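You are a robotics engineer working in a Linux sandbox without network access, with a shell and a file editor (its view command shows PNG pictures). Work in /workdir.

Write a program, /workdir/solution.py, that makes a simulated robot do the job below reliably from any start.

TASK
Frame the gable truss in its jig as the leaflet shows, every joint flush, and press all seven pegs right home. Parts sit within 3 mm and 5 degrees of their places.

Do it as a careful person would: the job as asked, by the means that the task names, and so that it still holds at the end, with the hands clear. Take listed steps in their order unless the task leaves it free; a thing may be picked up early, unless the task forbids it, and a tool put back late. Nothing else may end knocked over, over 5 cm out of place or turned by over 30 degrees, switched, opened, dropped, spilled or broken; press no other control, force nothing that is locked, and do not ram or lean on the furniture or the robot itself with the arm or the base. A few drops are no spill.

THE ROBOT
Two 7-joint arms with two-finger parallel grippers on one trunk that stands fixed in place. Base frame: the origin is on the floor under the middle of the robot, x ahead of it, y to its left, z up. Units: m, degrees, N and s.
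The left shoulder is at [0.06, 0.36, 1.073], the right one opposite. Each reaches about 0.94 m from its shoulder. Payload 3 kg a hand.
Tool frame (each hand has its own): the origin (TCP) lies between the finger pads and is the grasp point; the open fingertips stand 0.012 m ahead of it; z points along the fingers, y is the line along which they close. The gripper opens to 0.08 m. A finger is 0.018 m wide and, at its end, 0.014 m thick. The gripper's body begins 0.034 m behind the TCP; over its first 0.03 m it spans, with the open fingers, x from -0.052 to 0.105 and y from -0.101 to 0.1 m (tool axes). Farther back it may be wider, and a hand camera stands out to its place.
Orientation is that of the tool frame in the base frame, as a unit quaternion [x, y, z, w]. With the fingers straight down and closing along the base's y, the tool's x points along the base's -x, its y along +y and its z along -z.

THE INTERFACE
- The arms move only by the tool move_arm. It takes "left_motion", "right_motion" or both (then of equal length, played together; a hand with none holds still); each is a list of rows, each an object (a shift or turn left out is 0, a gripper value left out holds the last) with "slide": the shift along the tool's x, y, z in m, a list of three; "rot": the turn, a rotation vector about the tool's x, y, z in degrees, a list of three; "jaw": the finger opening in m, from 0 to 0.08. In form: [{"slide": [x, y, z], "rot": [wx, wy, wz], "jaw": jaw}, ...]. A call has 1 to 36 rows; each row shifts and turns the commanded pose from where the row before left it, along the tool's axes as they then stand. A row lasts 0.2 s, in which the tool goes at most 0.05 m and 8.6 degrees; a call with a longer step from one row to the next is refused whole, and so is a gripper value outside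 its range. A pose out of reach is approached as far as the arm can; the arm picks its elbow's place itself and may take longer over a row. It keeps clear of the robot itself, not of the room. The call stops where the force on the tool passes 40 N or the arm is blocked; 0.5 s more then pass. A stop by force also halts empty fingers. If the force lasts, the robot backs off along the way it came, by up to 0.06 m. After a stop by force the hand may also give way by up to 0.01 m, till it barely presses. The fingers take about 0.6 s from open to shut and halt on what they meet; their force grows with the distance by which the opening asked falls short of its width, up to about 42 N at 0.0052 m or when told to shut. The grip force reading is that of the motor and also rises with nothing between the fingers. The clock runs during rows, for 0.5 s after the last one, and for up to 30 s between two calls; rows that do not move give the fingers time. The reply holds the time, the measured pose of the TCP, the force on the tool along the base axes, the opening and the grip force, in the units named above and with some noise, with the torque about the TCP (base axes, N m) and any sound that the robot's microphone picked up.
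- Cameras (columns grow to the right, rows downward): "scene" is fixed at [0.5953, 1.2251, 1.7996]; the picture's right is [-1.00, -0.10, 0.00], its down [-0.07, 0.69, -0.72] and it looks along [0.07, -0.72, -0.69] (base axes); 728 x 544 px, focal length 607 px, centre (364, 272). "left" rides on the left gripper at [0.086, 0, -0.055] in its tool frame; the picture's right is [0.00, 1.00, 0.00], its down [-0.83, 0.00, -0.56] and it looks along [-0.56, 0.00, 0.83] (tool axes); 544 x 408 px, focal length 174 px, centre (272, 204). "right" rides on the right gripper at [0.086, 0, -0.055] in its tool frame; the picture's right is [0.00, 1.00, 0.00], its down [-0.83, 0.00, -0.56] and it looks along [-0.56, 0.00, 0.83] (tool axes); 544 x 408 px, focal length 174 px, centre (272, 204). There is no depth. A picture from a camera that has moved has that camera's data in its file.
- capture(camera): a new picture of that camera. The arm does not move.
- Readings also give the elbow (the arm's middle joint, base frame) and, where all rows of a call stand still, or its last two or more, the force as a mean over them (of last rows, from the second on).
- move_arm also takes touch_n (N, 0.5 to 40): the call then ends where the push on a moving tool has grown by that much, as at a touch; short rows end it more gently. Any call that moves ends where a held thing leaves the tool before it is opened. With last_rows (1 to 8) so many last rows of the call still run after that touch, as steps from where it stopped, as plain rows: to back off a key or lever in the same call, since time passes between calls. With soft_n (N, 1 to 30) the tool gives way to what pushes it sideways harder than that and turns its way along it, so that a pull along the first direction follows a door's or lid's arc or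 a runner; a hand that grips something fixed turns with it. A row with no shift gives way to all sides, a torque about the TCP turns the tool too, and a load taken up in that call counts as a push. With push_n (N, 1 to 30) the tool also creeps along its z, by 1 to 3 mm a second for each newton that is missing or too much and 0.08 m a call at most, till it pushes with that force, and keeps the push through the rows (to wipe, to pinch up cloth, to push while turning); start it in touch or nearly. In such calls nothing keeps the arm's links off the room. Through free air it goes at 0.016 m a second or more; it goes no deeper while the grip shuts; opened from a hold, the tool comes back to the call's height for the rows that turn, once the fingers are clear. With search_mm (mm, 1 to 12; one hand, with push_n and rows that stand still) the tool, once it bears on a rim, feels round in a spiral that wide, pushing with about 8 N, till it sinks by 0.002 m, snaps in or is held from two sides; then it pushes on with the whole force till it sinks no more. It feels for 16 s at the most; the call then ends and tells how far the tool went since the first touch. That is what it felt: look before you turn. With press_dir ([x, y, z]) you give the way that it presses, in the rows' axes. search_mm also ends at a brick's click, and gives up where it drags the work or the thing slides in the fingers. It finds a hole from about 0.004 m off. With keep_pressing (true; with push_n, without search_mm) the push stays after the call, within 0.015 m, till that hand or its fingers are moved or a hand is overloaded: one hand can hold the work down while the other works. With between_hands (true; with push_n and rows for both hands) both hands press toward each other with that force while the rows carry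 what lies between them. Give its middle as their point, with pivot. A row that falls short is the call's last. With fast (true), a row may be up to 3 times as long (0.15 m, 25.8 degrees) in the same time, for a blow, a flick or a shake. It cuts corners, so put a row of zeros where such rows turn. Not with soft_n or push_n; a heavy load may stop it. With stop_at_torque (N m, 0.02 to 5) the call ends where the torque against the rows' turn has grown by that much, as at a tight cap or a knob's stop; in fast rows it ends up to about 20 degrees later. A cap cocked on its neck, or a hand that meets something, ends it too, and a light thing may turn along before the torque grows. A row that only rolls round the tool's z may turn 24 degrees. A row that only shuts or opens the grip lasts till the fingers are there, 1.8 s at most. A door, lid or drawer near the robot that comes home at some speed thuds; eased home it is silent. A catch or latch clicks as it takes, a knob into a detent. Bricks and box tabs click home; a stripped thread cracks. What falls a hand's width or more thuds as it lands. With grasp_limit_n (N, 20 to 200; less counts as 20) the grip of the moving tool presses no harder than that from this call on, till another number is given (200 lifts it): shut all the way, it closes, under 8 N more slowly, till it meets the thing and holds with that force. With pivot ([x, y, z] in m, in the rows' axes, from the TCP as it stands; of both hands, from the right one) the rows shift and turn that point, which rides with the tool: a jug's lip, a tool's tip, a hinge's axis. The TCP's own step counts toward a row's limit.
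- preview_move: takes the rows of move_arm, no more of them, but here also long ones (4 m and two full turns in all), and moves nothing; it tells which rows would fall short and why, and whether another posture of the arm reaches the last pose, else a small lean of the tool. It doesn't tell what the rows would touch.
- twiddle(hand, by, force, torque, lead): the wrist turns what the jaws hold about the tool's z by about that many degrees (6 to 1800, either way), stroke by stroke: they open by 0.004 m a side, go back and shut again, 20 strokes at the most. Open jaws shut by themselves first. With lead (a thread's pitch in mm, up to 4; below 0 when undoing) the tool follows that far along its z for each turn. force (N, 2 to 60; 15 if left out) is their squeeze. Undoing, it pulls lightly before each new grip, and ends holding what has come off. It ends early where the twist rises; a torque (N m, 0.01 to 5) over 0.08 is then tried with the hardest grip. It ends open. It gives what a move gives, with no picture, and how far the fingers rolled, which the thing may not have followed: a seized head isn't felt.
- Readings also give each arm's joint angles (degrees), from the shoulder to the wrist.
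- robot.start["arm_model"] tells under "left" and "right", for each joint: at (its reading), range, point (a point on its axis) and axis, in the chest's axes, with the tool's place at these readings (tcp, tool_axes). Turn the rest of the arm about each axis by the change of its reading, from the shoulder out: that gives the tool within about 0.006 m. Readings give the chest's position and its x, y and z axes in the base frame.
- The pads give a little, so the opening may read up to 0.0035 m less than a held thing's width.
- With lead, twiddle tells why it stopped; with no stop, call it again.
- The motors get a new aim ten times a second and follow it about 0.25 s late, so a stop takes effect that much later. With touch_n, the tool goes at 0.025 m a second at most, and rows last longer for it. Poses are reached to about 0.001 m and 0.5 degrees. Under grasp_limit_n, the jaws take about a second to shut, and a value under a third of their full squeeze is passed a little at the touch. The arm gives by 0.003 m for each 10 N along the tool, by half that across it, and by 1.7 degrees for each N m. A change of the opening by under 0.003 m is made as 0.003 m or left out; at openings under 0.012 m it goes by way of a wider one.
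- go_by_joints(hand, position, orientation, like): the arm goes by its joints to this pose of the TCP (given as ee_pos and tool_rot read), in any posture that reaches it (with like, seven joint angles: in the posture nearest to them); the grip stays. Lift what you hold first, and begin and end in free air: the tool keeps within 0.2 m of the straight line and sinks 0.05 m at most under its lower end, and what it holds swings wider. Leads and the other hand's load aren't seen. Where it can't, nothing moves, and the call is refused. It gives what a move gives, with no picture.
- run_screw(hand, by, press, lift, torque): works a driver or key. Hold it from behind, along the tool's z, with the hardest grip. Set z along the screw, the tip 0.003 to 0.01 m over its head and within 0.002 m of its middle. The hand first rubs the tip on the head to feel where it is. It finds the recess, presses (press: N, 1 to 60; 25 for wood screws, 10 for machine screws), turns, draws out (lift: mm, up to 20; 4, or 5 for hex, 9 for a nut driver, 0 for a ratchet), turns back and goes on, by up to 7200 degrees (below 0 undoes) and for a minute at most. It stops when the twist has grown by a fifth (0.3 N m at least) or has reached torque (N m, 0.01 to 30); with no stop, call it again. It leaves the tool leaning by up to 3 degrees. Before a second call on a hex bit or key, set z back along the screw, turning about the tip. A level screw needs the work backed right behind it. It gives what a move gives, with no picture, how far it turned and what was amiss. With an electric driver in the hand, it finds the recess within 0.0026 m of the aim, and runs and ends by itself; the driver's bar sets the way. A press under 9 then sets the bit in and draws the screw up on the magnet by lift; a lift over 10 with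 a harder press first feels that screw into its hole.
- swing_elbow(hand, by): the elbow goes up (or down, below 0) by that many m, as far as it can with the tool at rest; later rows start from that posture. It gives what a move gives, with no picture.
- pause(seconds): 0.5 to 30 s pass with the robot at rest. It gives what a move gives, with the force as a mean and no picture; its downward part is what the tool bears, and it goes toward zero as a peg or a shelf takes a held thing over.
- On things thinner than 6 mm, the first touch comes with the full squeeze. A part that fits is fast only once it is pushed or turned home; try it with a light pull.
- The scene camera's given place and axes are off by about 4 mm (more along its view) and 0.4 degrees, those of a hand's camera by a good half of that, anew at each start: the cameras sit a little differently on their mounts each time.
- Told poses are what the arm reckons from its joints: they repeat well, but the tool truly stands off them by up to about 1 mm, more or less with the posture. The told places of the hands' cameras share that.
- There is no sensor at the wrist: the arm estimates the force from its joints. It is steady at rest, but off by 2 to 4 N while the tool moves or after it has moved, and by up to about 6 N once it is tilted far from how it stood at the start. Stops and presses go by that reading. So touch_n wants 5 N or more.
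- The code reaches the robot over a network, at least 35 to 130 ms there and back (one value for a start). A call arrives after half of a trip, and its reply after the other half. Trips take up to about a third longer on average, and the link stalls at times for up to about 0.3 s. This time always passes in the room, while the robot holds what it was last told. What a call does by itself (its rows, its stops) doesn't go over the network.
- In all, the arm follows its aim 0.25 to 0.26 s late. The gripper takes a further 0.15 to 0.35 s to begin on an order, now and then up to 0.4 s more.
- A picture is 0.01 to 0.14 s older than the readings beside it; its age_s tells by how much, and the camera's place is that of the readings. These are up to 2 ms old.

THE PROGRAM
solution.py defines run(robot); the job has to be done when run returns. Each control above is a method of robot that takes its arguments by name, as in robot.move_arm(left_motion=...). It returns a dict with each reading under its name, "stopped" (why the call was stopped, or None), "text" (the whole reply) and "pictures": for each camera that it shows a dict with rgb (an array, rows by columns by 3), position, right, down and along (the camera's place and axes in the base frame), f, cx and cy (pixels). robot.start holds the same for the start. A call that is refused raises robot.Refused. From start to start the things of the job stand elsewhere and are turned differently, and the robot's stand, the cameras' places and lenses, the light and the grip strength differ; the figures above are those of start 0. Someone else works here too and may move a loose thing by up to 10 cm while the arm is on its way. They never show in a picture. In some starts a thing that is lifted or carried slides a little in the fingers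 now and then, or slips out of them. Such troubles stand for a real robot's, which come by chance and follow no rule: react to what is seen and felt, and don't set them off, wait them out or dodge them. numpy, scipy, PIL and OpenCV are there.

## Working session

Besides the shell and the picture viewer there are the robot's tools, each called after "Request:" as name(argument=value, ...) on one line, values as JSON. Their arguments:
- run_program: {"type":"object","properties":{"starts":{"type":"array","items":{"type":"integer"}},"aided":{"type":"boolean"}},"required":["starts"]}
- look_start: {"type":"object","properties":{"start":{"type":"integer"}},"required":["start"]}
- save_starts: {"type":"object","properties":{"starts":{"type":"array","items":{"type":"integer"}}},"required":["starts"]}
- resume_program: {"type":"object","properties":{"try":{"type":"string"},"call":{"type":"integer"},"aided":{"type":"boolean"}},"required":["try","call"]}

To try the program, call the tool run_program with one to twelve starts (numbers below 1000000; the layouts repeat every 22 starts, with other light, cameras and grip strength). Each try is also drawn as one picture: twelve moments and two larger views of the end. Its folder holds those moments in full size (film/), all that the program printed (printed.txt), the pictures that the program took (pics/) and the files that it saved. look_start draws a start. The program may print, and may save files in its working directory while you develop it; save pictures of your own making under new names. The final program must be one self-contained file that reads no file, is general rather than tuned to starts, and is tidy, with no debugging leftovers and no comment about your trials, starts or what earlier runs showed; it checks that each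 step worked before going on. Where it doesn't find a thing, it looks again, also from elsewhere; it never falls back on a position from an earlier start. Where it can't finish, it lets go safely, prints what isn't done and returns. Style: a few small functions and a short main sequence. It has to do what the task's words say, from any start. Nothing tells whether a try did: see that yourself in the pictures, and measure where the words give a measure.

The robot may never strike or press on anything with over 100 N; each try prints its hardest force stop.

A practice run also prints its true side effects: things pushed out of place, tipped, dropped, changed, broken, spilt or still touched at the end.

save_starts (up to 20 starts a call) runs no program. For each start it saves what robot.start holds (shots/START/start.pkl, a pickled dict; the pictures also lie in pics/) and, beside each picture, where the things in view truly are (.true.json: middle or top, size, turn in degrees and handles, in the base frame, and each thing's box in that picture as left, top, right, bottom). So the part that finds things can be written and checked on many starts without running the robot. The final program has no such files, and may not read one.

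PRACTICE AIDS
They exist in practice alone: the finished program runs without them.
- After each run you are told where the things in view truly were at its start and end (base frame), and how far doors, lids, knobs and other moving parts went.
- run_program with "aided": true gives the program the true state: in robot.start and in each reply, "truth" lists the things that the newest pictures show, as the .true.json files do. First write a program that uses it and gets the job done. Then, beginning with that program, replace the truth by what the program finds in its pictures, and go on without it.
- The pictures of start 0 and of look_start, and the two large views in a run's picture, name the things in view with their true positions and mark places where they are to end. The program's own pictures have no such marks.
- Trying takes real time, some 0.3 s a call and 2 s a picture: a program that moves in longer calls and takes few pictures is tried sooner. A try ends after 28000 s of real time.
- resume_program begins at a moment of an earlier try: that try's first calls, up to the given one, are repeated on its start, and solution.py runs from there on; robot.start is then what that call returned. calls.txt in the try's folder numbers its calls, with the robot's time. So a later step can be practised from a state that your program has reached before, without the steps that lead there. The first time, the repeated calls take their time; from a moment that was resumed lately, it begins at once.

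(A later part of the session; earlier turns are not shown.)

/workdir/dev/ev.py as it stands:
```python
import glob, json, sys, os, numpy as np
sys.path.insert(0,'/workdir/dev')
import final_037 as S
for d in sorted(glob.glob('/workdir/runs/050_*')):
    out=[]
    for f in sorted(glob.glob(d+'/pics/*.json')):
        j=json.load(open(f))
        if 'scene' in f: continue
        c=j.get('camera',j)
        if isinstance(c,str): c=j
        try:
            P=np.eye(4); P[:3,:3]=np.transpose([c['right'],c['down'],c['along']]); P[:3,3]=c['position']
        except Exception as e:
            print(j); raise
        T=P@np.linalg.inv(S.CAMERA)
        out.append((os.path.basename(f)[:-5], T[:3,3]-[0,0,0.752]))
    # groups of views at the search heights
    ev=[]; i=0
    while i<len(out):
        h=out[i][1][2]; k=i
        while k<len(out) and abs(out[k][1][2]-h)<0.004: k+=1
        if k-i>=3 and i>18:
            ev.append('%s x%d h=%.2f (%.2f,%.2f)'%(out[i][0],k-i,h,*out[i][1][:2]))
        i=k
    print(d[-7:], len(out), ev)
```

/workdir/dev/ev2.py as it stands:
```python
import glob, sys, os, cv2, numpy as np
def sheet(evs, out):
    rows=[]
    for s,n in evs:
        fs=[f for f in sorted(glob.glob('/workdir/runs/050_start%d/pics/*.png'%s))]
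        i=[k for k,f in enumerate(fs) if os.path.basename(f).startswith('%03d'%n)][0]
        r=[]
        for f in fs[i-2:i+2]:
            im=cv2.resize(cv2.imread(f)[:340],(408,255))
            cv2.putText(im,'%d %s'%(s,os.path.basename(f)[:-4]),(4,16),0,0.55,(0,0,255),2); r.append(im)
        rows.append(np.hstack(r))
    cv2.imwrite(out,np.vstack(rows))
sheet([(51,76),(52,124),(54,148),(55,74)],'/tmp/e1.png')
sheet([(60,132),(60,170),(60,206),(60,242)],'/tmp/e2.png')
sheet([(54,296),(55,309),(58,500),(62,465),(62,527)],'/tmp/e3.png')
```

Request:
run_program(starts=[98,99,100,101,102,103,104,105,106,107,108,109], aided=false)

```text
start 98: the program ran to its end; ended at 901 s after 433 calls; force stops 0; side effects: none; picture: runs/056_start98/film.png
truly, at the start (base frame, m): tie beam middle [0.472, 0.215, 0.759], turned -91.0 degrees; king post middle [0.733, 0.792, 0.759], turned 35.0 degrees; left strut middle [0.538, 0.743, 0.759], turned 98.0 degrees; right strut middle [0.549, -0.341, 0.759], turned -4.0 degrees; left rafter middle [0.723, 0.624, 0.759], turned -1.0 degrees; right rafter middle [0.763, -0.226, 0.759], turned -4.0 degrees; oak peg middle [0.681, -0.305, 0.775], turned -96.0 degrees; oak peg middle [0.724, -0.309, 0.775], turned -96.0 degrees; oak peg middle [0.767, -0.314, 0.775], turned -96.0 degrees; oak peg middle [0.81, -0.318, 0.775], turned -96.0 degrees; oak peg middle [0.677, -0.347, 0.775], turned -96.0 degrees; oak peg middle [0.72, -0.351, 0.775], turned -96.0 degrees; oak peg middle [0.762, -0.356, 0.775], turned -96.0 degrees; peg block middle [0.743, -0.332, 0.754], turned -96.0 degrees
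truly, at the end (base frame, m): tie beam middle [0.644, 0.2, 0.771], turned -90.0 degrees; king post middle [0.731, 0.199, 0.771], turned 0.0 degrees; left strut middle [0.729, 0.258, 0.771], turned -127.0 degrees; right strut middle [0.729, 0.141, 0.771], turned -53.0 degrees; left rafter middle [0.717, 0.363, 0.771], turned -53.0 degrees; right rafter middle [0.716, 0.036, 0.771], turned -127.0 degrees; oak peg middle [0.763, 0.302, 0.78], turned -37.0 degrees; oak peg middle [0.644, 0.2, 0.78], turned -121.0 degrees; oak peg middle [0.761, 0.096, 0.78], turned -2.0 degrees; oak peg middle [0.643, -0.06, 0.78], turned -71.0 degrees; oak peg middle [0.645, 0.46, 0.78], turned -14.0 degrees; oak peg middle [0.828, 0.214, 0.78], turned -54.0 degrees; oak peg middle [0.828, 0.184, 0.78], turned -45.0 degrees; peg block middle [0.743, -0.333, 0.754], turned -96.0 degrees

start 99: the program ran to its end; ended at 834 s after 402 calls; force stops 0; side effects: none; picture: runs/056_start99/film.png
truly, at the start (base frame, m): tie beam middle [0.497, 0.216, 0.759], turned -91.0 degrees; king post middle [0.68, 0.756, 0.759], turned 177.0 degrees; left strut middle [0.468, 0.694, 0.759], turned -91.0 degrees; right strut middle [0.507, -0.307, 0.759], turned 115.0 degrees; left rafter middle [0.786, 0.678, 0.759], turned -2.0 degrees; right rafter middle [0.743, -0.173, 0.759], turned 0.0 degrees; oak peg middle [0.613, -0.235, 0.775], turned -95.0 degrees; oak peg middle [0.655, -0.238, 0.775], turned -95.0 degrees; oak peg middle [0.698, -0.241, 0.775], turned -95.0 degrees; oak peg middle [0.741, -0.245, 0.775], turned -95.0 degrees; oak peg middle [0.609, -0.276, 0.775], turned -95.0 degrees; oak peg middle [0.652, -0.28, 0.775], turned -95.0 degrees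; oak peg middle [0.695, -0.283, 0.775], turned -95.0 degrees; peg block middle [0.675, -0.261, 0.754], turned -95.0 degrees
truly, at the end (base frame, m): tie beam middle [0.644, 0.25, 0.771], turned -90.0 degrees; king post middle [0.731, 0.25, 0.771], turned 0.0 degrees; left strut middle [0.729, 0.309, 0.771], turned -127.0 degrees; right strut middle [0.728, 0.192, 0.771], turned -53.0 degrees; left rafter middle [0.716, 0.414, 0.771], turned -53.0 degrees; right rafter middle [0.716, 0.087, 0.771], turned -127.0 degrees; oak peg middle [0.762, 0.353, 0.78], turned -9.0 degrees; oak peg middle [0.762, 0.147, 0.78], turned -140.0 degrees; oak peg middle [0.644, 0.51, 0.78], turned -102.0 degrees; oak peg middle [0.827, 0.265, 0.78], turned -36.0 degrees; oak peg middle [0.827, 0.235, 0.78], turned -33.0 degrees; peg block middle [0.675, -0.261, 0.754], turned -95.0 degrees

start 100: the program ran to its end; ended at 993 s after 455 calls; force stops 0; side effects: none; picture: runs/056_start100/film.png
truly, at the start (base frame, m): tie beam middle [0.492, 0.312, 0.759], turned -93.0 degrees; king post middle [0.724, 0.897, 0.759], turned -10.0 degrees; left strut middle [0.482, 0.824, 0.759], turned -82.0 degrees; right strut middle [0.539, -0.197, 0.759], turned 60.0 degrees; left rafter middle [0.793, 0.784, 0.759], turned -4.0 degrees; right rafter middle [0.746, -0.072, 0.759], turned -1.0 degrees; oak peg middle [0.678, -0.181, 0.775], turned -76.0 degrees; oak peg middle [0.719, -0.171, 0.775], turned -76.0 degrees; oak peg middle [0.761, -0.161, 0.775], turned -76.0 degrees; oak peg middle [0.803, -0.15, 0.775], turned -76.0 degrees; oak peg middle [0.688, -0.222, 0.775], turned -76.0 degrees; oak peg middle [0.73, -0.212, 0.775], turned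 -76.0 degrees; oak peg middle [0.771, -0.201, 0.775], turned -76.0 degrees; peg block middle [0.745, -0.186, 0.754], turned -76.0 degrees
truly, at the end (base frame, m): tie beam middle [0.644, 0.35, 0.771], turned -90.0 degrees; king post middle [0.732, 0.35, 0.771], turned 0.0 degrees; left strut middle [0.729, 0.408, 0.771], turned -127.0 degrees; right strut middle [0.729, 0.291, 0.771], turned -53.0 degrees; left rafter middle [0.717, 0.513, 0.771], turned -53.0 degrees; right rafter middle [0.717, 0.187, 0.771], turned -127.0 degrees; oak peg middle [0.645, 0.61, 0.78], turned 50.0 degrees; oak peg middle [0.644, 0.35, 0.78], turned -131.0 degrees; oak peg middle [0.762, 0.247, 0.78], turned -45.0 degrees; oak peg middle [0.644, 0.09, 0.78], turned -50.0 degrees; oak peg middle [0.763, 0.452, 0.78], turned 43.0 degrees; oak peg middle [0.828, 0.364, 0.78], turned -19.0 degrees; oak peg middle [0.828, 0.335, 0.78], turned -26.0 degrees

start 101: the program ran to its end; ended at 926 s after 442 calls; force stops 1, the hardest at 40 N; side effects: none; picture: runs/056_start101/film.png
truly, at the start (base frame, m): tie beam middle [0.535, 0.147, 0.759], turned -90.0 degrees; king post middle [0.785, 0.72, 0.759], turned 31.0 degrees; left strut middle [0.546, 0.578, 0.759], turned -84.0 degrees; right strut middle [0.525, -0.306, 0.759], turned -84.0 degrees; left rafter middle [0.808, 0.564, 0.759], turned 1.0 degrees; right rafter middle [0.804, -0.256, 0.759], turned 0.0 degrees; oak peg middle [0.611, -0.404, 0.775], turned -73.0 degrees; oak peg middle [0.652, -0.392, 0.775], turned -73.0 degrees; oak peg middle [0.693, -0.379, 0.775], turned -73.0 degrees; oak peg middle [0.734, -0.366, 0.775], turned -73.0 degrees; oak peg middle [0.623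, -0.444, 0.775], turned -73.0 degrees; oak peg middle [0.664, -0.432, 0.775], turned -73.0 degrees; oak peg middle [0.705, -0.419, 0.775], turned -73.0 degrees; peg block middle [0.679, -0.405, 0.754], turned -73.0 degrees
truly, at the end (base frame, m): tie beam middle [0.694, 0.15, 0.771], turned -90.0 degrees; king post middle [0.782, 0.15, 0.771], turned 0.0 degrees; left strut middle [0.779, 0.209, 0.771], turned -127.0 degrees; right strut middle [0.779, 0.091, 0.771], turned -53.0 degrees; left rafter middle [0.767, 0.314, 0.771], turned -53.0 degrees; right rafter middle [0.767, -0.013, 0.771], turned -127.0 degrees; oak peg middle [0.695, 0.41, 0.78], turned -26.0 degrees; oak peg middle [0.878, 0.164, 0.78], turned -85.0 degrees; oak peg middle [0.879, 0.135, 0.78], turned 13.0 degrees; oak peg middle [0.812, 0.253, 0.78], turned -29.0 degrees; peg block middle [0.679, -0.405, 0.754], turned -73.0 degrees

start 102: the program ran to its end; ended at 956 s after 469 calls; force stops 0; side effects: none; picture: runs/056_start102/film.png
truly, at the start (base frame, m): tie beam middle [0.486, 0.169, 0.759], turned -92.0 degrees; king post middle [0.717, 0.698, 0.759], turned 176.0 degrees; left strut middle [0.485, 0.646, 0.759], turned -96.0 degrees; right strut middle [0.538, -0.347, 0.759], turned -127.0 degrees; left rafter middle [0.804, 0.612, 0.759], turned -3.0 degrees; right rafter middle [0.789, -0.21, 0.759], turned 2.0 degrees; oak peg middle [0.711, -0.29, 0.775], turned -104.0 degrees; oak peg middle [0.752, -0.3, 0.775], turned -104.0 degrees; oak peg middle [0.794, -0.311, 0.775], turned -104.0 degrees; oak peg middle [0.836, -0.321, 0.775], turned -104.0 degrees; oak peg middle [0.7, -0.331, 0.775], turned -104.0 degrees; oak peg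 middle [0.742, -0.341, 0.775], turned -104.0 degrees; oak peg middle [0.784, -0.352, 0.775], turned -104.0 degrees; peg block middle [0.768, -0.326, 0.754], turned -104.0 degrees
truly, at the end (base frame, m): tie beam middle [0.644, 0.199, 0.771], turned -90.0 degrees; king post middle [0.731, 0.199, 0.771], turned 0.0 degrees; left strut middle [0.729, 0.258, 0.771], turned -127.0 degrees; right strut middle [0.728, 0.141, 0.771], turned -54.0 degrees; left rafter middle [0.717, 0.363, 0.771], turned -53.0 degrees; right rafter middle [0.716, 0.035, 0.771], turned -127.0 degrees; oak peg middle [0.762, 0.302, 0.78], turned -56.0 degrees; oak peg middle [0.644, 0.199, 0.78], turned -118.0 degrees; oak peg middle [0.761, 0.096, 0.78], turned -125.0 degrees; oak peg middle [0.644, 0.459, 0.78], turned -34.0 degrees; oak peg middle [0.828, 0.213, 0.78], turned -58.0 degrees; oak peg middle [0.828, 0.184, 0.78], turned -48.0 degrees; peg block middle [0.768, -0.326, 0.754], turned -104.0 degrees

start 103: the program ran to its end; ended at 943 s after 445 calls; force stops 0; side effects: none; picture: runs/056_start103/film.png
truly, at the start (base frame, m): tie beam middle [0.511, 0.262, 0.759], turned -90.0 degrees; king post middle [0.708, 0.828, 0.759], turned -141.0 degrees; left strut middle [0.494, 0.82, 0.759], turned 110.0 degrees; right strut middle [0.503, -0.333, 0.759], turned -90.0 degrees; left rafter middle [0.78, 0.659, 0.759], turned -2.0 degrees; right rafter middle [0.797, -0.214, 0.759], turned 2.0 degrees; oak peg middle [0.572, -0.283, 0.775], turned -97.0 degrees; oak peg middle [0.614, -0.289, 0.775], turned -97.0 degrees; oak peg middle [0.657, -0.294, 0.775], turned -97.0 degrees; oak peg middle [0.7, -0.3, 0.775], turned -97.0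 degrees; oak peg middle [0.566, -0.325, 0.775], turned -97.0 degrees; oak peg middle [0.609, -0.33, 0.775], turned -97.0 degrees; oak peg middle [0.652, -0.336, 0.775], turned -97.0 degrees; peg block middle [0.633, -0.312, 0.754], turned -97.0 degrees
truly, at the end (base frame, m): tie beam middle [0.644, 0.25, 0.771], turned -90.0 degrees; king post middle [0.73, 0.249, 0.771], turned 0.0 degrees; left strut middle [0.729, 0.309, 0.771], turned -127.0 degrees; right strut middle [0.728, 0.191, 0.771], turned -53.0 degrees; left rafter middle [0.716, 0.413, 0.771], turned -53.0 degrees; right rafter middle [0.716, 0.085, 0.771], turned -127.0 degrees; oak peg middle [0.762, 0.353, 0.78], turned -64.0 degrees; oak peg middle [0.644, 0.25, 0.78], turned -169.0 degrees; oak peg middle [0.761, 0.146, 0.78], turned -152.0 degrees; oak peg middle [0.644, 0.51, 0.78], turned -142.0 degrees; oak peg middle [0.827, 0.264, 0.78], turned -39.0 degrees; oak peg middle [0.827, 0.234, 0.78], turned -55.0 degrees; peg block middle [0.633, -0.312, 0.754], turned -97.0 degrees

start 104: the program ran to its end; ended at 1203 s after 578 calls; force stops 0; side effects: none; picture: runs/056_start104/film.png
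truly, at the start (base frame, m): tie beam middle [0.496, 0.186, 0.759], turned -87.0 degrees; king post middle [0.763, 0.77, 0.759], turned -29.0 degrees; left strut middle [0.521, 0.73, 0.759], turned 133.0 degrees; right strut middle [0.491, -0.354, 0.759], turned 90.0 degrees; left rafter middle [0.77, 0.613, 0.759], turned 1.0 degrees; right rafter middle [0.753, -0.22, 0.759], turned 0.0 degrees; oak peg middle [0.567, -0.361, 0.775], turned -55.0 degrees; oak peg middle [0.602, -0.336, 0.775], turned -55.0 degrees; oak peg middle [0.637, -0.311, 0.775], turned -55.0 degrees; oak peg middle [0.672, -0.287, 0.775], turned -55.0 degrees; oak peg middle [0.591, -0.395, 0.775], turned -55.0 degrees; oak peg middle [0.626, -0.37, 0.775], turned -55.0 degrees; oak peg middle [0.661, -0.346, 0.775], turned -55.0 degrees; peg block middle [0.631, -0.341, 0.754], turned -55.0 degrees
truly, at the end (base frame, m): tie beam middle [0.643, 0.2, 0.771], turned -90.0 degrees; king post middle [0.73, 0.2, 0.771], turned 0.0 degrees; left strut middle [0.729, 0.259, 0.771], turned -127.0 degrees; right strut middle [0.728, 0.142, 0.771], turned -53.0 degrees; left rafter middle [0.716, 0.364, 0.771], turned -53.0 degrees; right rafter middle [0.716, 0.037, 0.771], turned -127.0 degrees; oak peg middle [0.644, 0.46, 0.78], turned 25.0 degrees; oak peg middle [0.827, 0.215, 0.78], turned -3.0 degrees; oak peg middle [0.827, 0.185, 0.78], turned 6.0 degrees; oak peg middle [0.762, 0.303, 0.78], turned 7.0 degrees; peg block middle [0.631, -0.341, 0.754], turned -55.0 degrees

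start 105: the program ran to its end; ended at 1095 s after 499 calls; force stops 0; side effects: none; picture: runs/056_start105/film.png
truly, at the start (base frame, m): tie beam middle [0.484, 0.209, 0.759], turned -87.0 degrees; king post middle [0.784, 0.773, 0.759], turned -167.0 degrees; left strut middle [0.485, 0.642, 0.759], turned -81.0 degrees; right strut middle [0.484, -0.288, 0.759], turned 93.0 degrees; left rafter middle [0.761, 0.664, 0.759], turned -2.0 degrees; right rafter middle [0.757, -0.163, 0.759], turned -2.0 degrees; oak peg middle [0.552, -0.259, 0.775], turned -80.0 degrees; oak peg middle [0.594, -0.251, 0.775], turned -80.0 degrees; oak peg middle [0.636, -0.244, 0.775], turned -80.0 degrees; oak peg middle [0.679, -0.236, 0.775], turned -80.0 degrees; oak peg middle [0.559, -0.3, 0.775], turned -80.0 degrees; oak peg middle [0.601, -0.292, 0.775], turned -80.0 degrees; oak peg middle [0.644, -0.285, 0.775], turned -80.0 degrees; peg block middle [0.619, -0.268, 0.754], turned -80.0 degrees
truly, at the end (base frame, m): tie beam middle [0.644, 0.25, 0.771], turned -90.0 degrees; king post middle [0.731, 0.25, 0.771], turned 0.0 degrees; left strut middle [0.729, 0.309, 0.771], turned -127.0 degrees; right strut middle [0.729, 0.191, 0.771], turned -53.0 degrees; left rafter middle [0.717, 0.413, 0.771], turned -53.0 degrees; right rafter middle [0.716, 0.087, 0.771], turned -127.0 degrees; oak peg middle [0.645, 0.51, 0.78], turned -116.0 degrees; oak peg middle [0.828, 0.235, 0.78], turned -72.0 degrees; oak peg middle [0.763, 0.353, 0.78], turned -84.0 degrees; oak peg middle [0.828, 0.264, 0.78], turned 8.0 degrees; peg block middle [0.619, -0.268, 0.754], turned -80.0 degrees

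start 106: the program ran to its end; ended at 852 s after 395 calls; force stops 0; side effects: none; picture: runs/056_start106/film.png
truly, at the start (base frame, m): tie beam middle [0.489, 0.437, 0.759], turned -88.0 degrees; king post middle [0.791, 0.874, 0.759], turned -2.0 degrees; left strut middle [0.541, 0.933, 0.759], turned -107.0 degrees; right strut middle [0.499, -0.215, 0.759], turned 82.0 degrees; left rafter middle [0.815, 0.769, 0.759], turned -10.0 degrees; right rafter middle [0.725, -0.078, 0.759], turned -5.0 degrees; oak peg middle [0.592, -0.182, 0.775], turned -85.0 degrees; oak peg middle [0.635, -0.178, 0.775], turned -85.0 degrees; oak peg middle [0.678, -0.175, 0.775], turned -85.0 degrees; oak peg middle [0.72, -0.171, 0.775], turned -85.0 degrees; oak peg middle [0.596, -0.224, 0.775], turned -85.0 degrees; oak peg middle [0.639, -0.22, 0.775], turned -85.0 degrees; oak peg middle [0.681, -0.216, 0.775], turned -85.0 degrees; peg block middle [0.658, -0.197, 0.754], turned -85.0 degrees
truly, at the end (base frame, m): tie beam middle [0.645, 0.35, 0.771], turned -90.0 degrees; king post middle [0.732, 0.349, 0.771], turned 0.0 degrees; left strut middle [0.729, 0.408, 0.771], turned -127.0 degrees; right strut middle [0.729, 0.291, 0.771], turned -53.0 degrees; left rafter middle [0.717, 0.513, 0.771], turned -53.0 degrees; right rafter middle [0.717, 0.186, 0.771], turned -127.0 degrees; oak peg middle [0.762, 0.452, 0.78], turned -43.0 degrees; oak peg middle [0.762, 0.246, 0.78], turned -27.0 degrees; oak peg middle [0.645, 0.61, 0.78], turned -12.0 degrees; oak peg middle [0.829, 0.364, 0.78], turned -40.0 degrees; oak peg middle [0.829, 0.334, 0.78], turned -93.0 degrees

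start 107: the program ran to its end; ended at 885 s after 418 calls; force stops 0; side effects: none; picture: runs/056_start107/film.png
truly, at the start (base frame, m): tie beam middle [0.494, 0.178, 0.759], turned -90.0 degrees; king post middle [0.719, 0.737, 0.759], turned 169.0 degrees; left strut middle [0.479, 0.635, 0.759], turned -93.0 degrees; right strut middle [0.482, -0.334, 0.759], turned -76.0 degrees; left rafter middle [0.748, 0.612, 0.759], turned -6.0 degrees; right rafter middle [0.776, -0.282, 0.759], turned 3.0 degrees; oak peg middle [0.705, -0.366, 0.775], turned -124.0 degrees; oak peg middle [0.741, -0.39, 0.775], turned -124.0 degrees; oak peg middle [0.776, -0.414, 0.775], turned -124.0 degrees; oak peg middle [0.812, -0.438, 0.775], turned -124.0 degrees; oak peg middle [0.681, -0.401, 0.775], turned -124.0 degrees; oak peg middle [0.717, -0.425, 0.775], turned -124.0 degrees; oak peg middle [0.753, -0.449, 0.775], turned -124.0 degrees; peg block middle [0.747, -0.42, 0.754], turned -124.0 degrees
truly, at the end (base frame, m): tie beam middle [0.644, 0.15, 0.771], turned -90.0 degrees; king post middle [0.731, 0.15, 0.771], turned 0.0 degrees; left strut middle [0.729, 0.209, 0.771], turned -127.0 degrees; right strut middle [0.729, 0.091, 0.771], turned -53.0 degrees; left rafter middle [0.716, 0.313, 0.771], turned -53.0 degrees; right rafter middle [0.717, -0.014, 0.771], turned -127.0 degrees; oak peg middle [0.762, 0.253, 0.78], turned -75.0 degrees; oak peg middle [0.762, 0.047, 0.78], turned -59.0 degrees; oak peg middle [0.644, -0.11, 0.78], turned -95.0 degrees; oak peg middle [0.828, 0.165, 0.78], turned -73.0 degrees; oak peg middle [0.828, 0.135, 0.78], turned -48.0 degrees; peg block middle [0.747, -0.419, 0.754],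 turned -124.0 degrees

start 108: the program ran to its end; ended at 954 s after 470 calls; force stops 1, the hardest at 40 N; side effects: none; picture: runs/056_start108/film.png
truly, at the start (base frame, m): tie beam middle [0.505, 0.288, 0.759], turned -90.0 degrees; king post middle [0.755, 0.845, 0.759], turned 180.0 degrees; left strut middle [0.484, 0.766, 0.759], turned -89.0 degrees; right strut middle [0.53, -0.184, 0.759], turned -87.0 degrees; left rafter middle [0.746, 0.74, 0.759], turned -5.0 degrees; right rafter middle [0.846, -0.155, 0.759], turned 0.0 degrees; oak peg middle [0.694, -0.229, 0.775], turned -93.0 degrees; oak peg middle [0.737, -0.231, 0.775], turned -93.0 degrees; oak peg middle [0.779, -0.233, 0.775], turned -93.0 degrees; oak peg middle [0.822, -0.236, 0.775], turned -93.0 degrees; oak peg middle [0.691, -0.271, 0.775], turned -93.0 degrees; oak peg middle [0.734, -0.273, 0.775], turned -93.0 degrees; oak peg middle [0.777, -0.275, 0.775], turned -93.0 degrees; peg block middle [0.757, -0.253, 0.754], turned -93.0 degrees
truly, at the end (base frame, m): tie beam middle [0.644, 0.3, 0.771], turned -90.0 degrees; king post middle [0.732, 0.299, 0.771], turned 0.0 degrees; left strut middle [0.729, 0.358, 0.771], turned -127.0 degrees; right strut middle [0.729, 0.241, 0.771], turned -53.0 degrees; left rafter middle [0.717, 0.463, 0.771], turned -53.0 degrees; right rafter middle [0.717, 0.136, 0.771], turned -127.0 degrees; oak peg middle [0.762, 0.402, 0.78], turned -135.0 degrees; oak peg middle [0.644, 0.3, 0.78], turned -52.0 degrees; oak peg middle [0.763, 0.197, 0.78], turned -67.0 degrees; oak peg middle [0.644, 0.56, 0.779], turned -28.0 degrees; oak peg middle [0.829, 0.314, 0.78], turned -56.0 degrees; oak peg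 middle [0.829, 0.285, 0.78], turned -50.0 degrees

start 109: the program ran to its end; ended at 972 s after 457 calls; force stops 1, the hardest at 40 N; side effects: none; picture: runs/056_start109/film.png
truly, at the start (base frame, m): tie beam middle [0.495, 0.249, 0.759], turned -88.0 degrees; king post middle [0.764, 0.789, 0.759], turned -1.0 degrees; left strut middle [0.524, 0.718, 0.759], turned -66.0 degrees; right strut middle [0.473, -0.176, 0.759], turned -89.0 degrees; left rafter middle [0.897, 0.669, 0.759], turned 2.0 degrees; right rafter middle [0.813, -0.181, 0.759], turned -5.0 degrees; oak peg middle [0.611, -0.264, 0.775], turned -98.0 degrees; oak peg middle [0.654, -0.27, 0.775], turned -98.0 degrees; oak peg middle [0.697, -0.276, 0.775], turned -98.0 degrees; oak peg middle [0.739, -0.282, 0.775], turned -98.0 degrees; oak peg middle [0.606, -0.306, 0.775], turned -98.0 degrees; oak peg middle [0.648, -0.312, 0.775], turned -98.0 degrees; oak peg middle [0.691, -0.318, 0.775], turned -98.0 degrees
truly, at the end (base frame, m): tie beam middle [0.644, 0.249, 0.771], turned -90.0 degrees; king post middle [0.732, 0.249, 0.771], turned 0.0 degrees; left strut middle [0.729, 0.307, 0.771], turned -127.0 degrees; right strut middle [0.729, 0.19, 0.771], turned -53.0 degrees; left rafter middle [0.717, 0.412, 0.771], turned -53.0 degrees; right rafter middle [0.717, 0.085, 0.771], turned -127.0 degrees; oak peg middle [0.762, 0.351, 0.78], turned -117.0 degrees; oak peg middle [0.644, 0.249, 0.78], turned -148.0 degrees; oak peg middle [0.762, 0.146, 0.78], turned -170.0 degrees; oak peg middle [0.644, -0.011, 0.78], turned -72.0 degrees; oak peg middle [0.645, 0.509, 0.78], turned -107.0 degrees; oak peg middle [0.829, 0.263, 0.78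], turned -34.0 degrees; oak peg middle [0.828, 0.234, 0.78], turned -69.0 degrees; peg block middle [0.672, -0.294, 0.754], turned -98.0 degrees
```

```bash
cd /workdir; cmp dev/final_056.py runs/056_start98/solution.py && echo "final_056 is the tested one"; sed -i "s/050_/056_/" dev/ev.py dev/ev2.py; python3 dev/ev.py | sed "s/_left/l/g; s/_right/r/g; s/h=0//g; s/'[0-9]*l x3 .16 ([^)]*)'/insp/g" | cut -c1-300; for s in 99 101 102 103 104 105 106 107 108; do echo -n "$s:$(tail -1 runs/056_start$s/calls.txt | cut -d' ' -f1) "; done
```

```text
final_056 is the tested one
tart100 85 [insp, insp, '359l x4 .12 (0.65,0.35)']
tart101 78 [insp, '320r x4 .12 (0.69,-0.11)']
tart102 79 [insp, '494r x3 .13 (0.64,-0.06)']
tart103 77 [insp, '424r x4 .12 (0.66,-0.29)']
tart104 112 [insp, '136l x4 .18 (0.48,0.65)', '241r x7 .08 (0.75,-0.22)', insp, '302r x4 .08 (0.72,0.04)', insp, '545l x4 .12 (0.81,0.19)']
tart105 94 ['066l x4 .18 (0.44,0.14)', '233r x7 .08 (0.76,-0.16)', insp, '296r x4 .12 (0.57,-0.11)', '317r x4 .12 (0.56,-0.16)']
tart106 70 [insp]
tart107 72 [insp]
tart108 80 [insp]
tart109 86 ['066l x4 .18 (0.60,0.18)', insp, '165l x7 .08 (0.75,0.71)', insp, insp, '412l x4 .13 (0.83,0.24)']
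start98 75 [insp]
start99 68 [insp]
99:402 101:442 102:469 103:445 104:578 105:499 106:395 107:418 108:470 
```

```bash
cd /workdir; cmp solution.py dev/final_056.py && echo same; cmp solution.py runs/056_start98/solution.py && echo same2; cat dev/ev2.py; cat dev/check_end.py; wc solution.py
```

```text
same
same2
import glob, sys, os, cv2, numpy as np
def sheet(evs, out):
    rows=[]
    for s,n in evs:
        fs=[f for f in sorted(glob.glob('/workdir/runs/056_start%d/pics/*.png'%s))]
        i=[k for k,f in enumerate(fs) if os.path.basename(f).startswith('%03d'%n)][0]
        r=[]
        for f in fs[i-2:i+2]:
            im=cv2.resize(cv2.imread(f)[:340],(408,255))
            cv2.putText(im,'%d %s'%(s,os.path.basename(f)[:-4]),(4,16),0,0.55,(0,0,255),2); r.append(im)
        rows.append(np.hstack(r))
    cv2.imwrite(out,np.vstack(rows))
sheet([(51,76),(52,124),(54,148),(55,74)],'/tmp/e1.png')
sheet([(60,132),(60,170),(60,206),(60,242)],'/tmp/e2.png')
sheet([(54,296),(55,309),(58,500),(62,465),(62,527)],'/tmp/e3.png')
def run(robot):
    seen = {}
    def note(reply):
        t = reply.get("truth")
        items = []
        def walk(o):
            if isinstance(o, dict):
                if "centre" in o: items.append(o)
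                else:
                    for v in o.values(): walk(v)
            elif isinstance(o, (list, tuple)):
                for v in o: walk(v)
        walk(t)
        for it in items:
            seen[(it.get("name"), tuple(round(v, 2) for v in it["centre"][:2]))] = it["centre"]
    note(robot.capture(camera="scene"))
    y = [m for (n, _), m in seen.items() if n == "tie beam"][0][1]
    robot.go_by_joints(hand="left", position=[0.7, y - 0.05, 1.05], orientation=[0, 1, 0, 0])
    note(robot.capture(camera="left"))
    pegs = sorted((m for (n, _), m in seen.items() if n == "oak peg"), key=lambda m: m[1])
    print(len(pegs), "pegs, z:", [m[2] for m in pegs])
 1443  9466 73848 solution.py
```

```bash
cd /workdir; python - <<'E'
import re
s=open('dev/ev2.py').read()
s=s[:s.index("sheet([(51")]
s+='''sheet([(100,359),(101,320),(103,424),(105,296),(105,317)],'/tmp/e1.png')
sheet([(104,545),(104,136),(105,66),(109,66)],'/tmp/e2.png')
'''
open('dev/ev2.py','w').write(s)
E
python dev/ev2.py; for s in 98 99 100 101 102 103 104 105 106 107 108 109; do echo "== $s"; cat runs/056_start$s/printed.txt | head -10; done
```

```text
== 98
== 99
== 100
== 101
== 102
== 103
== 104
== 105
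== 106
== 107
== 108
== 109
```

View /tmp/e1.png

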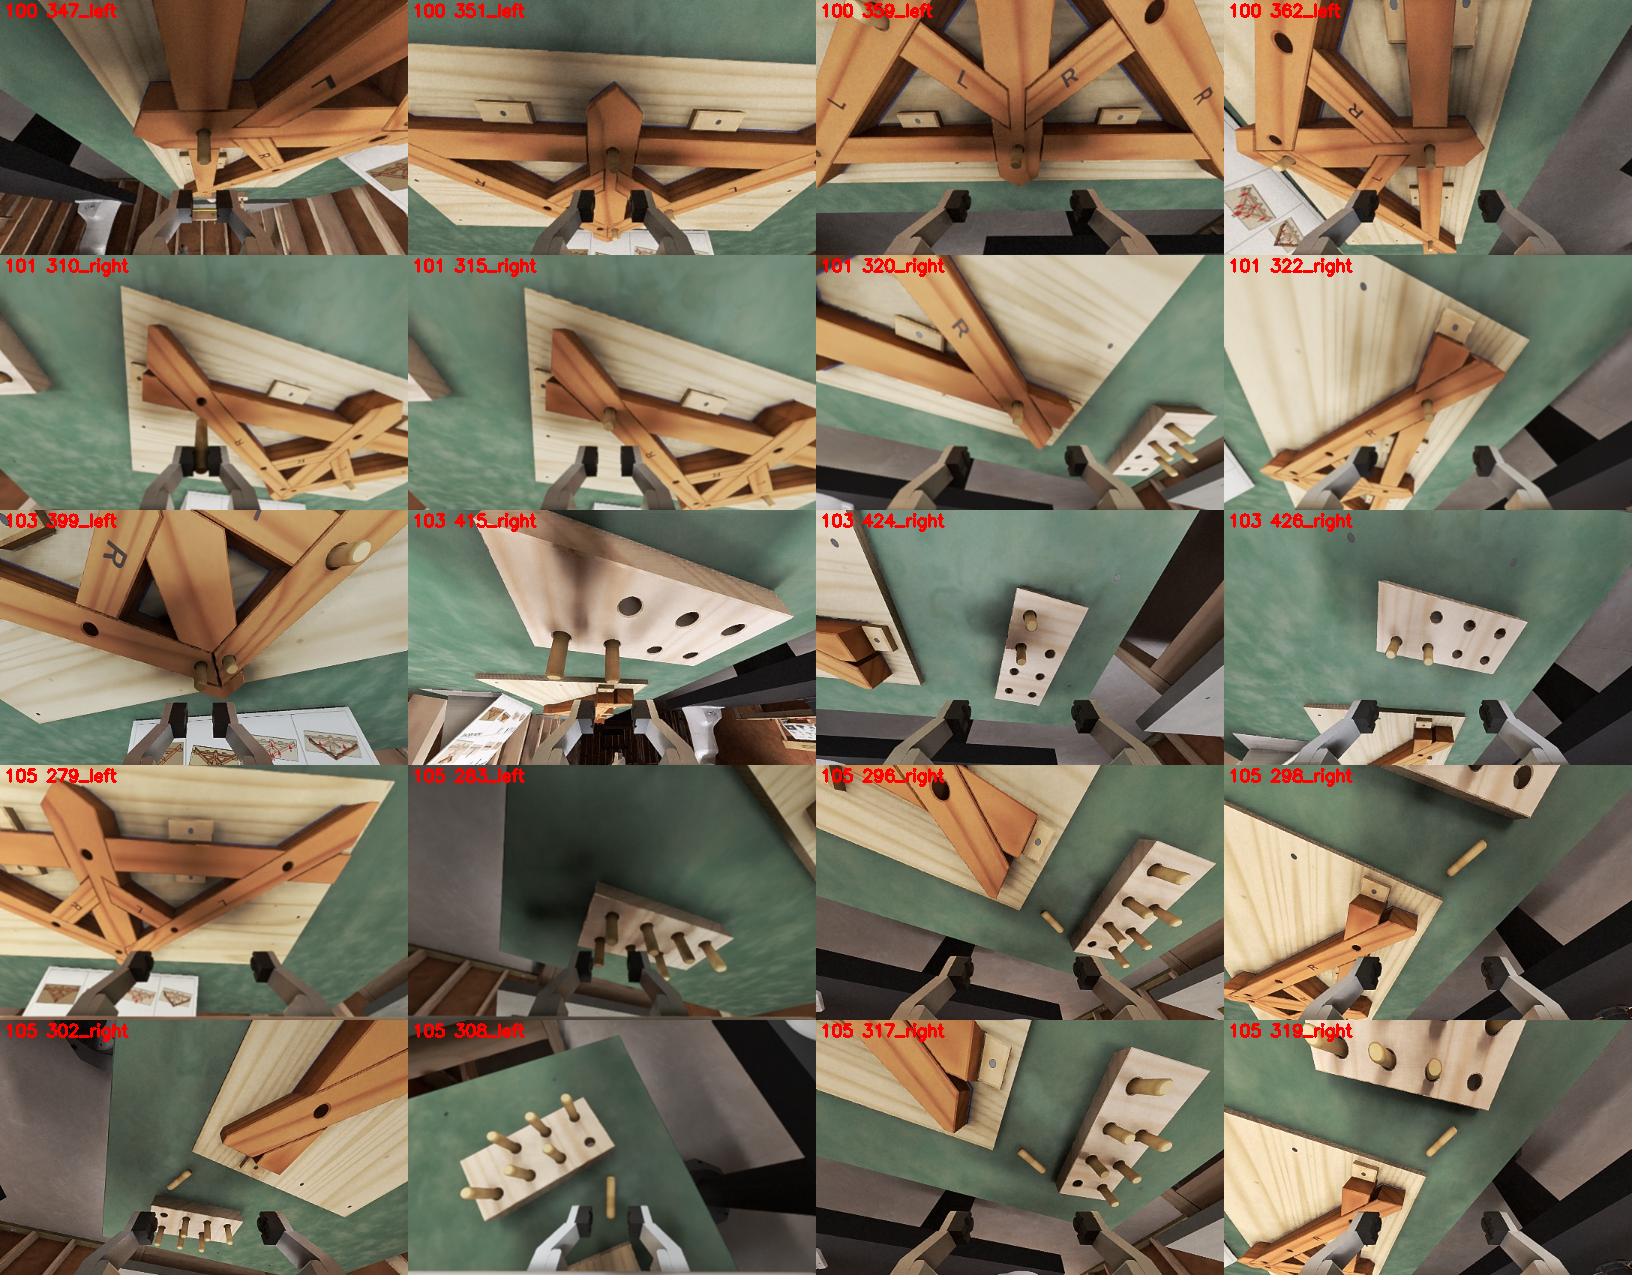

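View /tmp/e2.png

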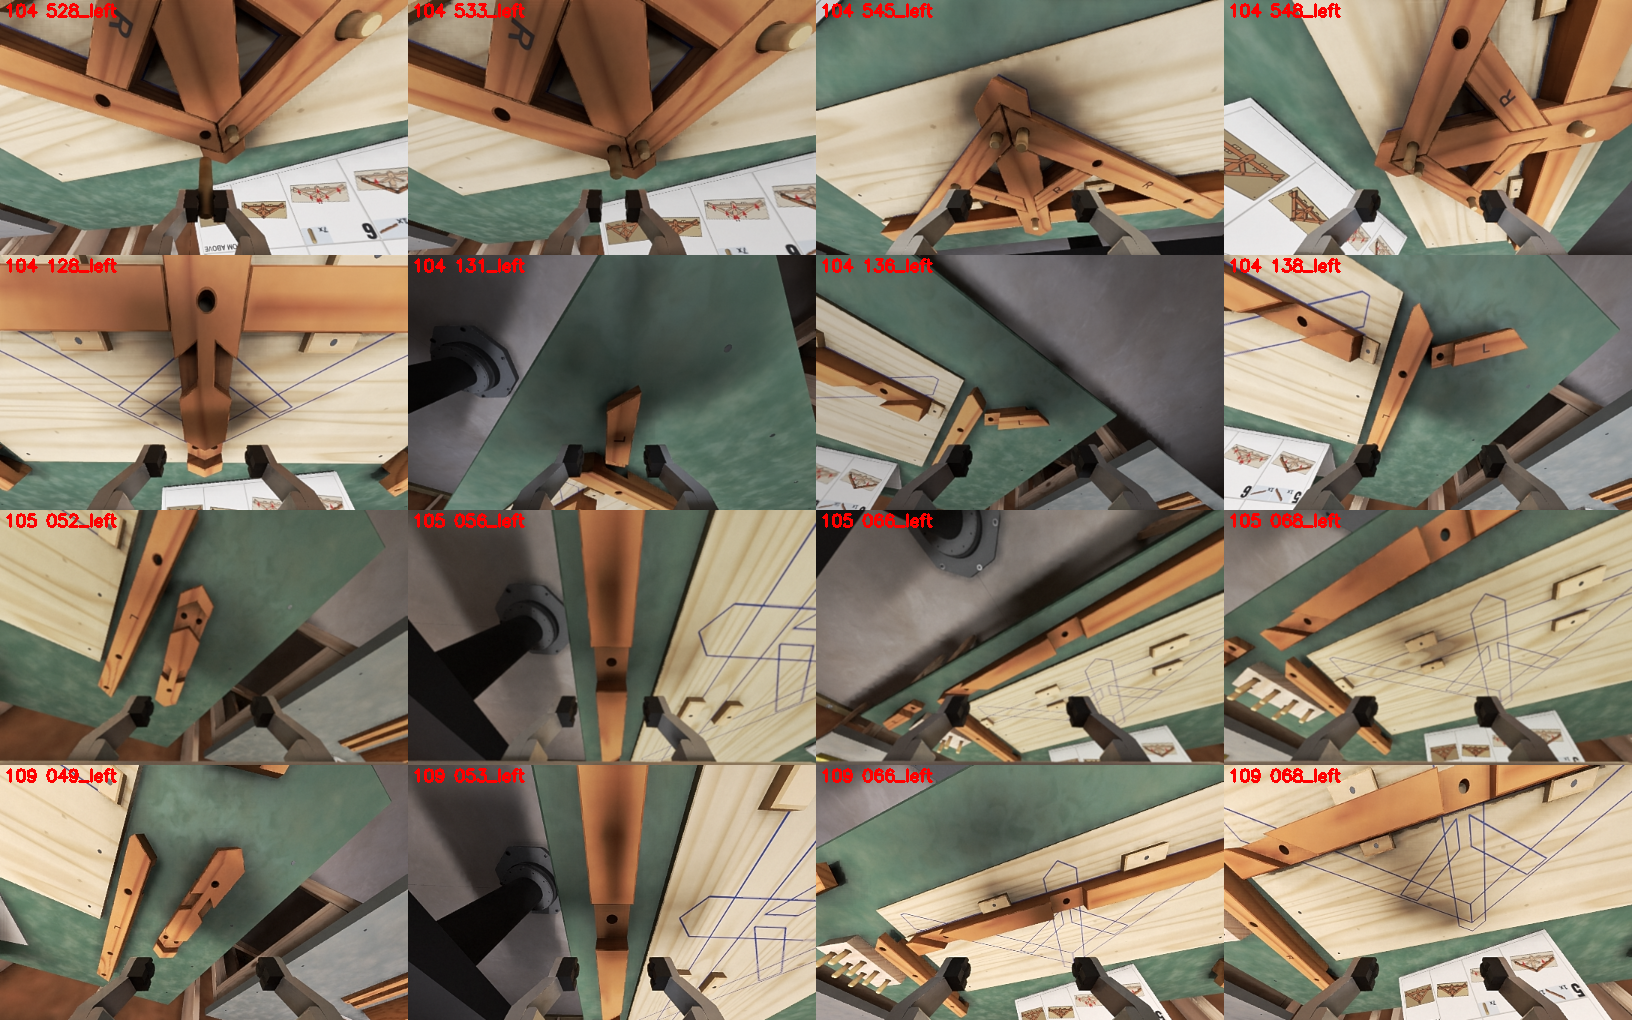

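```bash
cd /workdir; cmp solution.py dev/final_056.py && echo same; show(){ echo "== $1"; awk -v a=$2 -v b=$3 '{n=$1+0; if(n>=a && n<=b) print substr($0,1,230)}' runs/056_start$1/calls.txt; }; head -3 runs/056_start105/calls.txt | cut -c1-200; show 105 56 66; show 109 53 66; show 105 283 296; show 105 308 317; show 103 415 424; show 104 131 136
```

```text
same
1 4.8 s move_arm
2 5.8 s go_by_joints
3 9.2 s move_arm
== 105
56 123.9 s move_arm
57 124.0 s capture
58 131.5 s move_arm
59 132.5 s move_arm
60 132.6 s capture
61 133.8 s move_arm
62 138.4 s move_arm
63 140.5 s move_arm
64 142.3 s move_arm
65 143.9 s move_arm
66 146.7 s move_arm
== 109
53 123.2 s move_arm
54 123.2 s capture
55 125.0 s move_arm
56 125.1 s capture
57 127.1 s move_arm
58 127.2 s capture
59 159.8 s move_arm
60 159.8 s capture
61 161.8 s move_arm
62 161.9 s capture
63 163.9 s move_arm
64 164.0 s capture
65 172.5 s move_arm
66 174.3 s move_arm
== 105
283 634.8 s move_arm
284 639.6 s move_arm
285 641.4 s move_arm
286 643.2 s move_arm
287 644.8 s move_arm
288 649.4 s move_arm
289 650.6 s move_arm
290 651.6 s move_arm
291 651.8 s capture
292 652.9 s move_arm
293 658.9 s move_arm
294 660.3 s move_arm
295 663.7 s move_arm
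296 663.8 s capture
== 105
308 695.6 s move_arm
309 695.7 s capture
310 697.0 s move_arm
311 702.8 s move_arm
312 704.2 s move_arm
313 706.0 s move_arm
314 706.1 s capture
315 712.9 s move_arm
316 715.1 s go_by_joints
317 717.3 s move_arm
== 103
415 881.1 s move_arm
416 885.4 s move_arm
417 886.1 s go_by_joints
418 889.3 s move_arm
419 891.0 s move_arm
420 891.1 s capture
421 892.0 s move_arm
422 895.0 s move_arm
423 896.9 s move_arm
424 898.7 s move_arm
== 104
131 292.5 s move_arm
132 294.1 s move_arm
133 296.9 s move_arm
134 297.0 s capture
135 299.1 s move_arm
136 300.1 s move_arm
```

```bash
cd /workdir; for s in 98 99 100 101 102 103 104 105 106 107 108 109; do echo "== $s: $(grep -c . runs/056_start$s/calls.txt)"; grep -i -E "left the|leaves|thud|slip|lost" runs/056_start$s/calls.txt | cut -c1-200 | head; done; ls runs/056_start105
```

```text
== 98: 433
== 99: 402
== 100: 455
== 101: 442
== 102: 469
== 103: 445
== 104: 578
== 105: 499
== 106: 395
== 107: 418
== 108: 470
== 109: 457
calls.txt
film
film.png
pics
printed.txt
solution.py
```

```bash
cd /workdir; python - <<'E'
import glob, os, cv2, numpy as np
def row(s,a,b):
    fs=[f for f in sorted(glob.glob('/workdir/runs/056_start%d/pics/*.png'%s)) if a<=int(os.path.basename(f)[:3])<=b]
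    print(s,[os.path.basename(f) for f in fs])
row(105,50,80);row(109,48,80);row(105,278,345);row(103,395,445);row(104,125,150)
E
grep -n "def \|^class " solution.py | sed -n 1,200p | cut -c1-110 | tail -75
```

```text
105 ['050_left.png', '052_left.png', '056_left.png', '066_left.png', '068_left.png', '071_left.png', '073_left.png', '077_left.png']
109 ['049_left.png', '053_left.png', '066_left.png', '068_left.png', '070_left.png', '072_left.png', '075_left.png', '077_left.png', '079_left.png']
105 ['279_left.png', '283_left.png', '296_right.png', '298_right.png', '300_right.png', '302_right.png', '308_left.png', '317_right.png', '319_right.png', '321_right.png', '323_right.png', '327_right.png', '336_right.png', '341_right.png']
103 ['399_left.png', '415_right.png', '424_right.png', '426_right.png', '428_right.png', '430_right.png', '436_right.png', '444_right.png']
104 ['128_left.png', '131_left.png', '136_left.png', '138_left.png', '140_left.png', '142_left.png', '146_left.png']
679:    def strain(self, tool):
688:    def send(self, rows, **options):
703:    def move(self, tool, jaw=None, step=0.045, **options):
719:    def set_jaw(self, *openings):
724:    def close_on(self, width):
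729:    def holds(self, width):
732:    def travel(self, tool, jaw=None, height=SAFE_HEIGHT, step=0.045):
745:    def nudge(self, by, step=0.003, **options):
748:    def press(self, limit):
757:    def set_down(self):
763:    def is_at(self, tool):
766:    def park(self):
779:    def capture(self):
785:    def trust(self, view):
790:    def viewpoint(self, point, height, roll=0.0, lean=0.0):
798:    def calibrate(self):
800:        def errors(v):
831:class Bench:
834:    def __init__(self, robot):
840:    def others(self, but=None):
843:    def clashes(self, points, but=None):
848:    def arm_near(self, point):
851:    def use(self, arm):
857:    def look(self, arm):
866:    def refit(self, thing, views, slack, reach):
876:    def survey(self, spots, height, rolls=(0,)):
884:    def inspect(self):
892:    def find(self, thing, views, area, fallen):
906:    def restock(self, views):
914:    def seek(self, thing):
934:def locate_jig(bench):
947:def measure_bench(bench):
972:def grip_width(thing, grip):
976:def finger_room(bench, thing, pose, grip):
983:def offset(thing, pose, goal=HOME):
989:def stands_in(pose, hole):
994:def slipped(timber, grip, seen):
1002:class Carry:
1005:    def __init__(self, bench, thing, arm, grip, goal, lifted):
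1011:    def run(self):
1027:    def grasp(self):
1042:    def measure(self):
1061:    def slide(self):
1065:    def work_in(self):
1075:    def bring(self, goal):
1085:    def lower(self):
1105:    def let_go(self):
1114:def timber_grips(timber, pose, lifted):
1128:def peg_grips(upright):
1139:def alike(thing, pose):
1150:def stance(bench, thing, arm, grip, pose):
1158:def has_room(bench, thing, pose, margin):
1165:def lies_free(bench, thing, pose, margin):
1172:def resting_places(bench, thing):
1185:def sliding_places(bench, timber):
1193:def plan_carry(bench, thing, stages, variety=0.0):
1200:    def best_from(pose):
1226:def timber_strokes(bench, timber):
1249:def peg_strokes(bench, peg):
1251:    def room(points, way):
1270:def rake_out(bench, thing, strokes):
1290:def unplaced(bench):
1295:def topmost(bench, timber, pose=None):
1302:def stage(bench, timber, goals, lifted=True):
1306:def plan_aside(bench, wanted):
1308:    def gap(thing, pose):
1322:def plan_timber(bench, timber, goals, variety):
1329:def brink_places(bench, timber):
1340:def tip_over(bench, timber, arm):
1353:def true_up(bench, timber):
1362:def advance(bench, timber, variety):
1379:def frame_truss(bench):
1390:def press_peg(bench, carry, hole):
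1407:def drive_peg(bench, peg, hole):
1429:def run(robot):
```

```bash
cd /workdir; cp dev/check_end.py solution.py
```

```text
(no output)
```

Request:
resume_program(try="056_start99", call=402, aided=true)

```text
start 99: the program ran to its end; ended at 836 s after 3 calls; force stops 0; side effects: none; picture: runs/057_start99/film.png
truly, at the start (base frame, m): tie beam middle [0.497, 0.216, 0.759], turned -91.0 degrees; king post middle [0.68, 0.756, 0.759], turned 177.0 degrees; left strut middle [0.468, 0.694, 0.759], turned -91.0 degrees; right strut middle [0.507, -0.307, 0.759], turned 115.0 degrees; left rafter middle [0.786, 0.678, 0.759], turned -2.0 degrees; right rafter middle [0.743, -0.173, 0.759], turned 0.0 degrees; oak peg middle [0.613, -0.235, 0.775], turned -95.0 degrees; oak peg middle [0.655, -0.238, 0.775], turned -95.0 degrees; oak peg middle [0.698, -0.241, 0.775], turned -95.0 degrees; oak peg middle [0.741, -0.245, 0.775], turned -95.0 degrees; oak peg middle [0.609, -0.276, 0.775], turned -95.0 degrees; oak peg middle [0.652, -0.28, 0.775], turned -95.0 degrees; oak peg middle [0.695, -0.283, 0.775], turned -95.0 degrees; peg block middle [0.675, -0.261, 0.754], turned -95.0 degrees
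truly, at the end (base frame, m): tie beam middle [0.644, 0.25, 0.771], turned -90.0 degrees; king post middle [0.731, 0.25, 0.771], turned 0.0 degrees; left strut middle [0.729, 0.309, 0.771], turned -127.0 degrees; right strut middle [0.728, 0.192, 0.771], turned -53.0 degrees; left rafter middle [0.716, 0.414, 0.771], turned -53.0 degrees; right rafter middle [0.716, 0.087, 0.771], turned -127.0 degrees; oak peg middle [0.762, 0.353, 0.78], turned -9.0 degrees; oak peg middle [0.644, 0.25, 0.78], turned -145.0 degrees; oak peg middle [0.762, 0.147, 0.78], turned -140.0 degrees; oak peg middle [0.643, -0.01, 0.78], turned -71.0 degrees; oak peg middle [0.644, 0.51, 0.78], turned -102.0 degrees; oak peg middle [0.827, 0.265, 0.78], turned -36.0 degrees; oak peg middle [0.827, 0.235, 0.78], turned -33.0 degrees; peg block middle [0.675, -0.261, 0.754], turned -95.0 degrees; truss leaflet middle [1.053, 0.293, 0.873], turned -89.0 degrees
7 pegs, z: [0.78, 0.78, 0.78, 0.78, 0.78, 0.78, 0.78]
```

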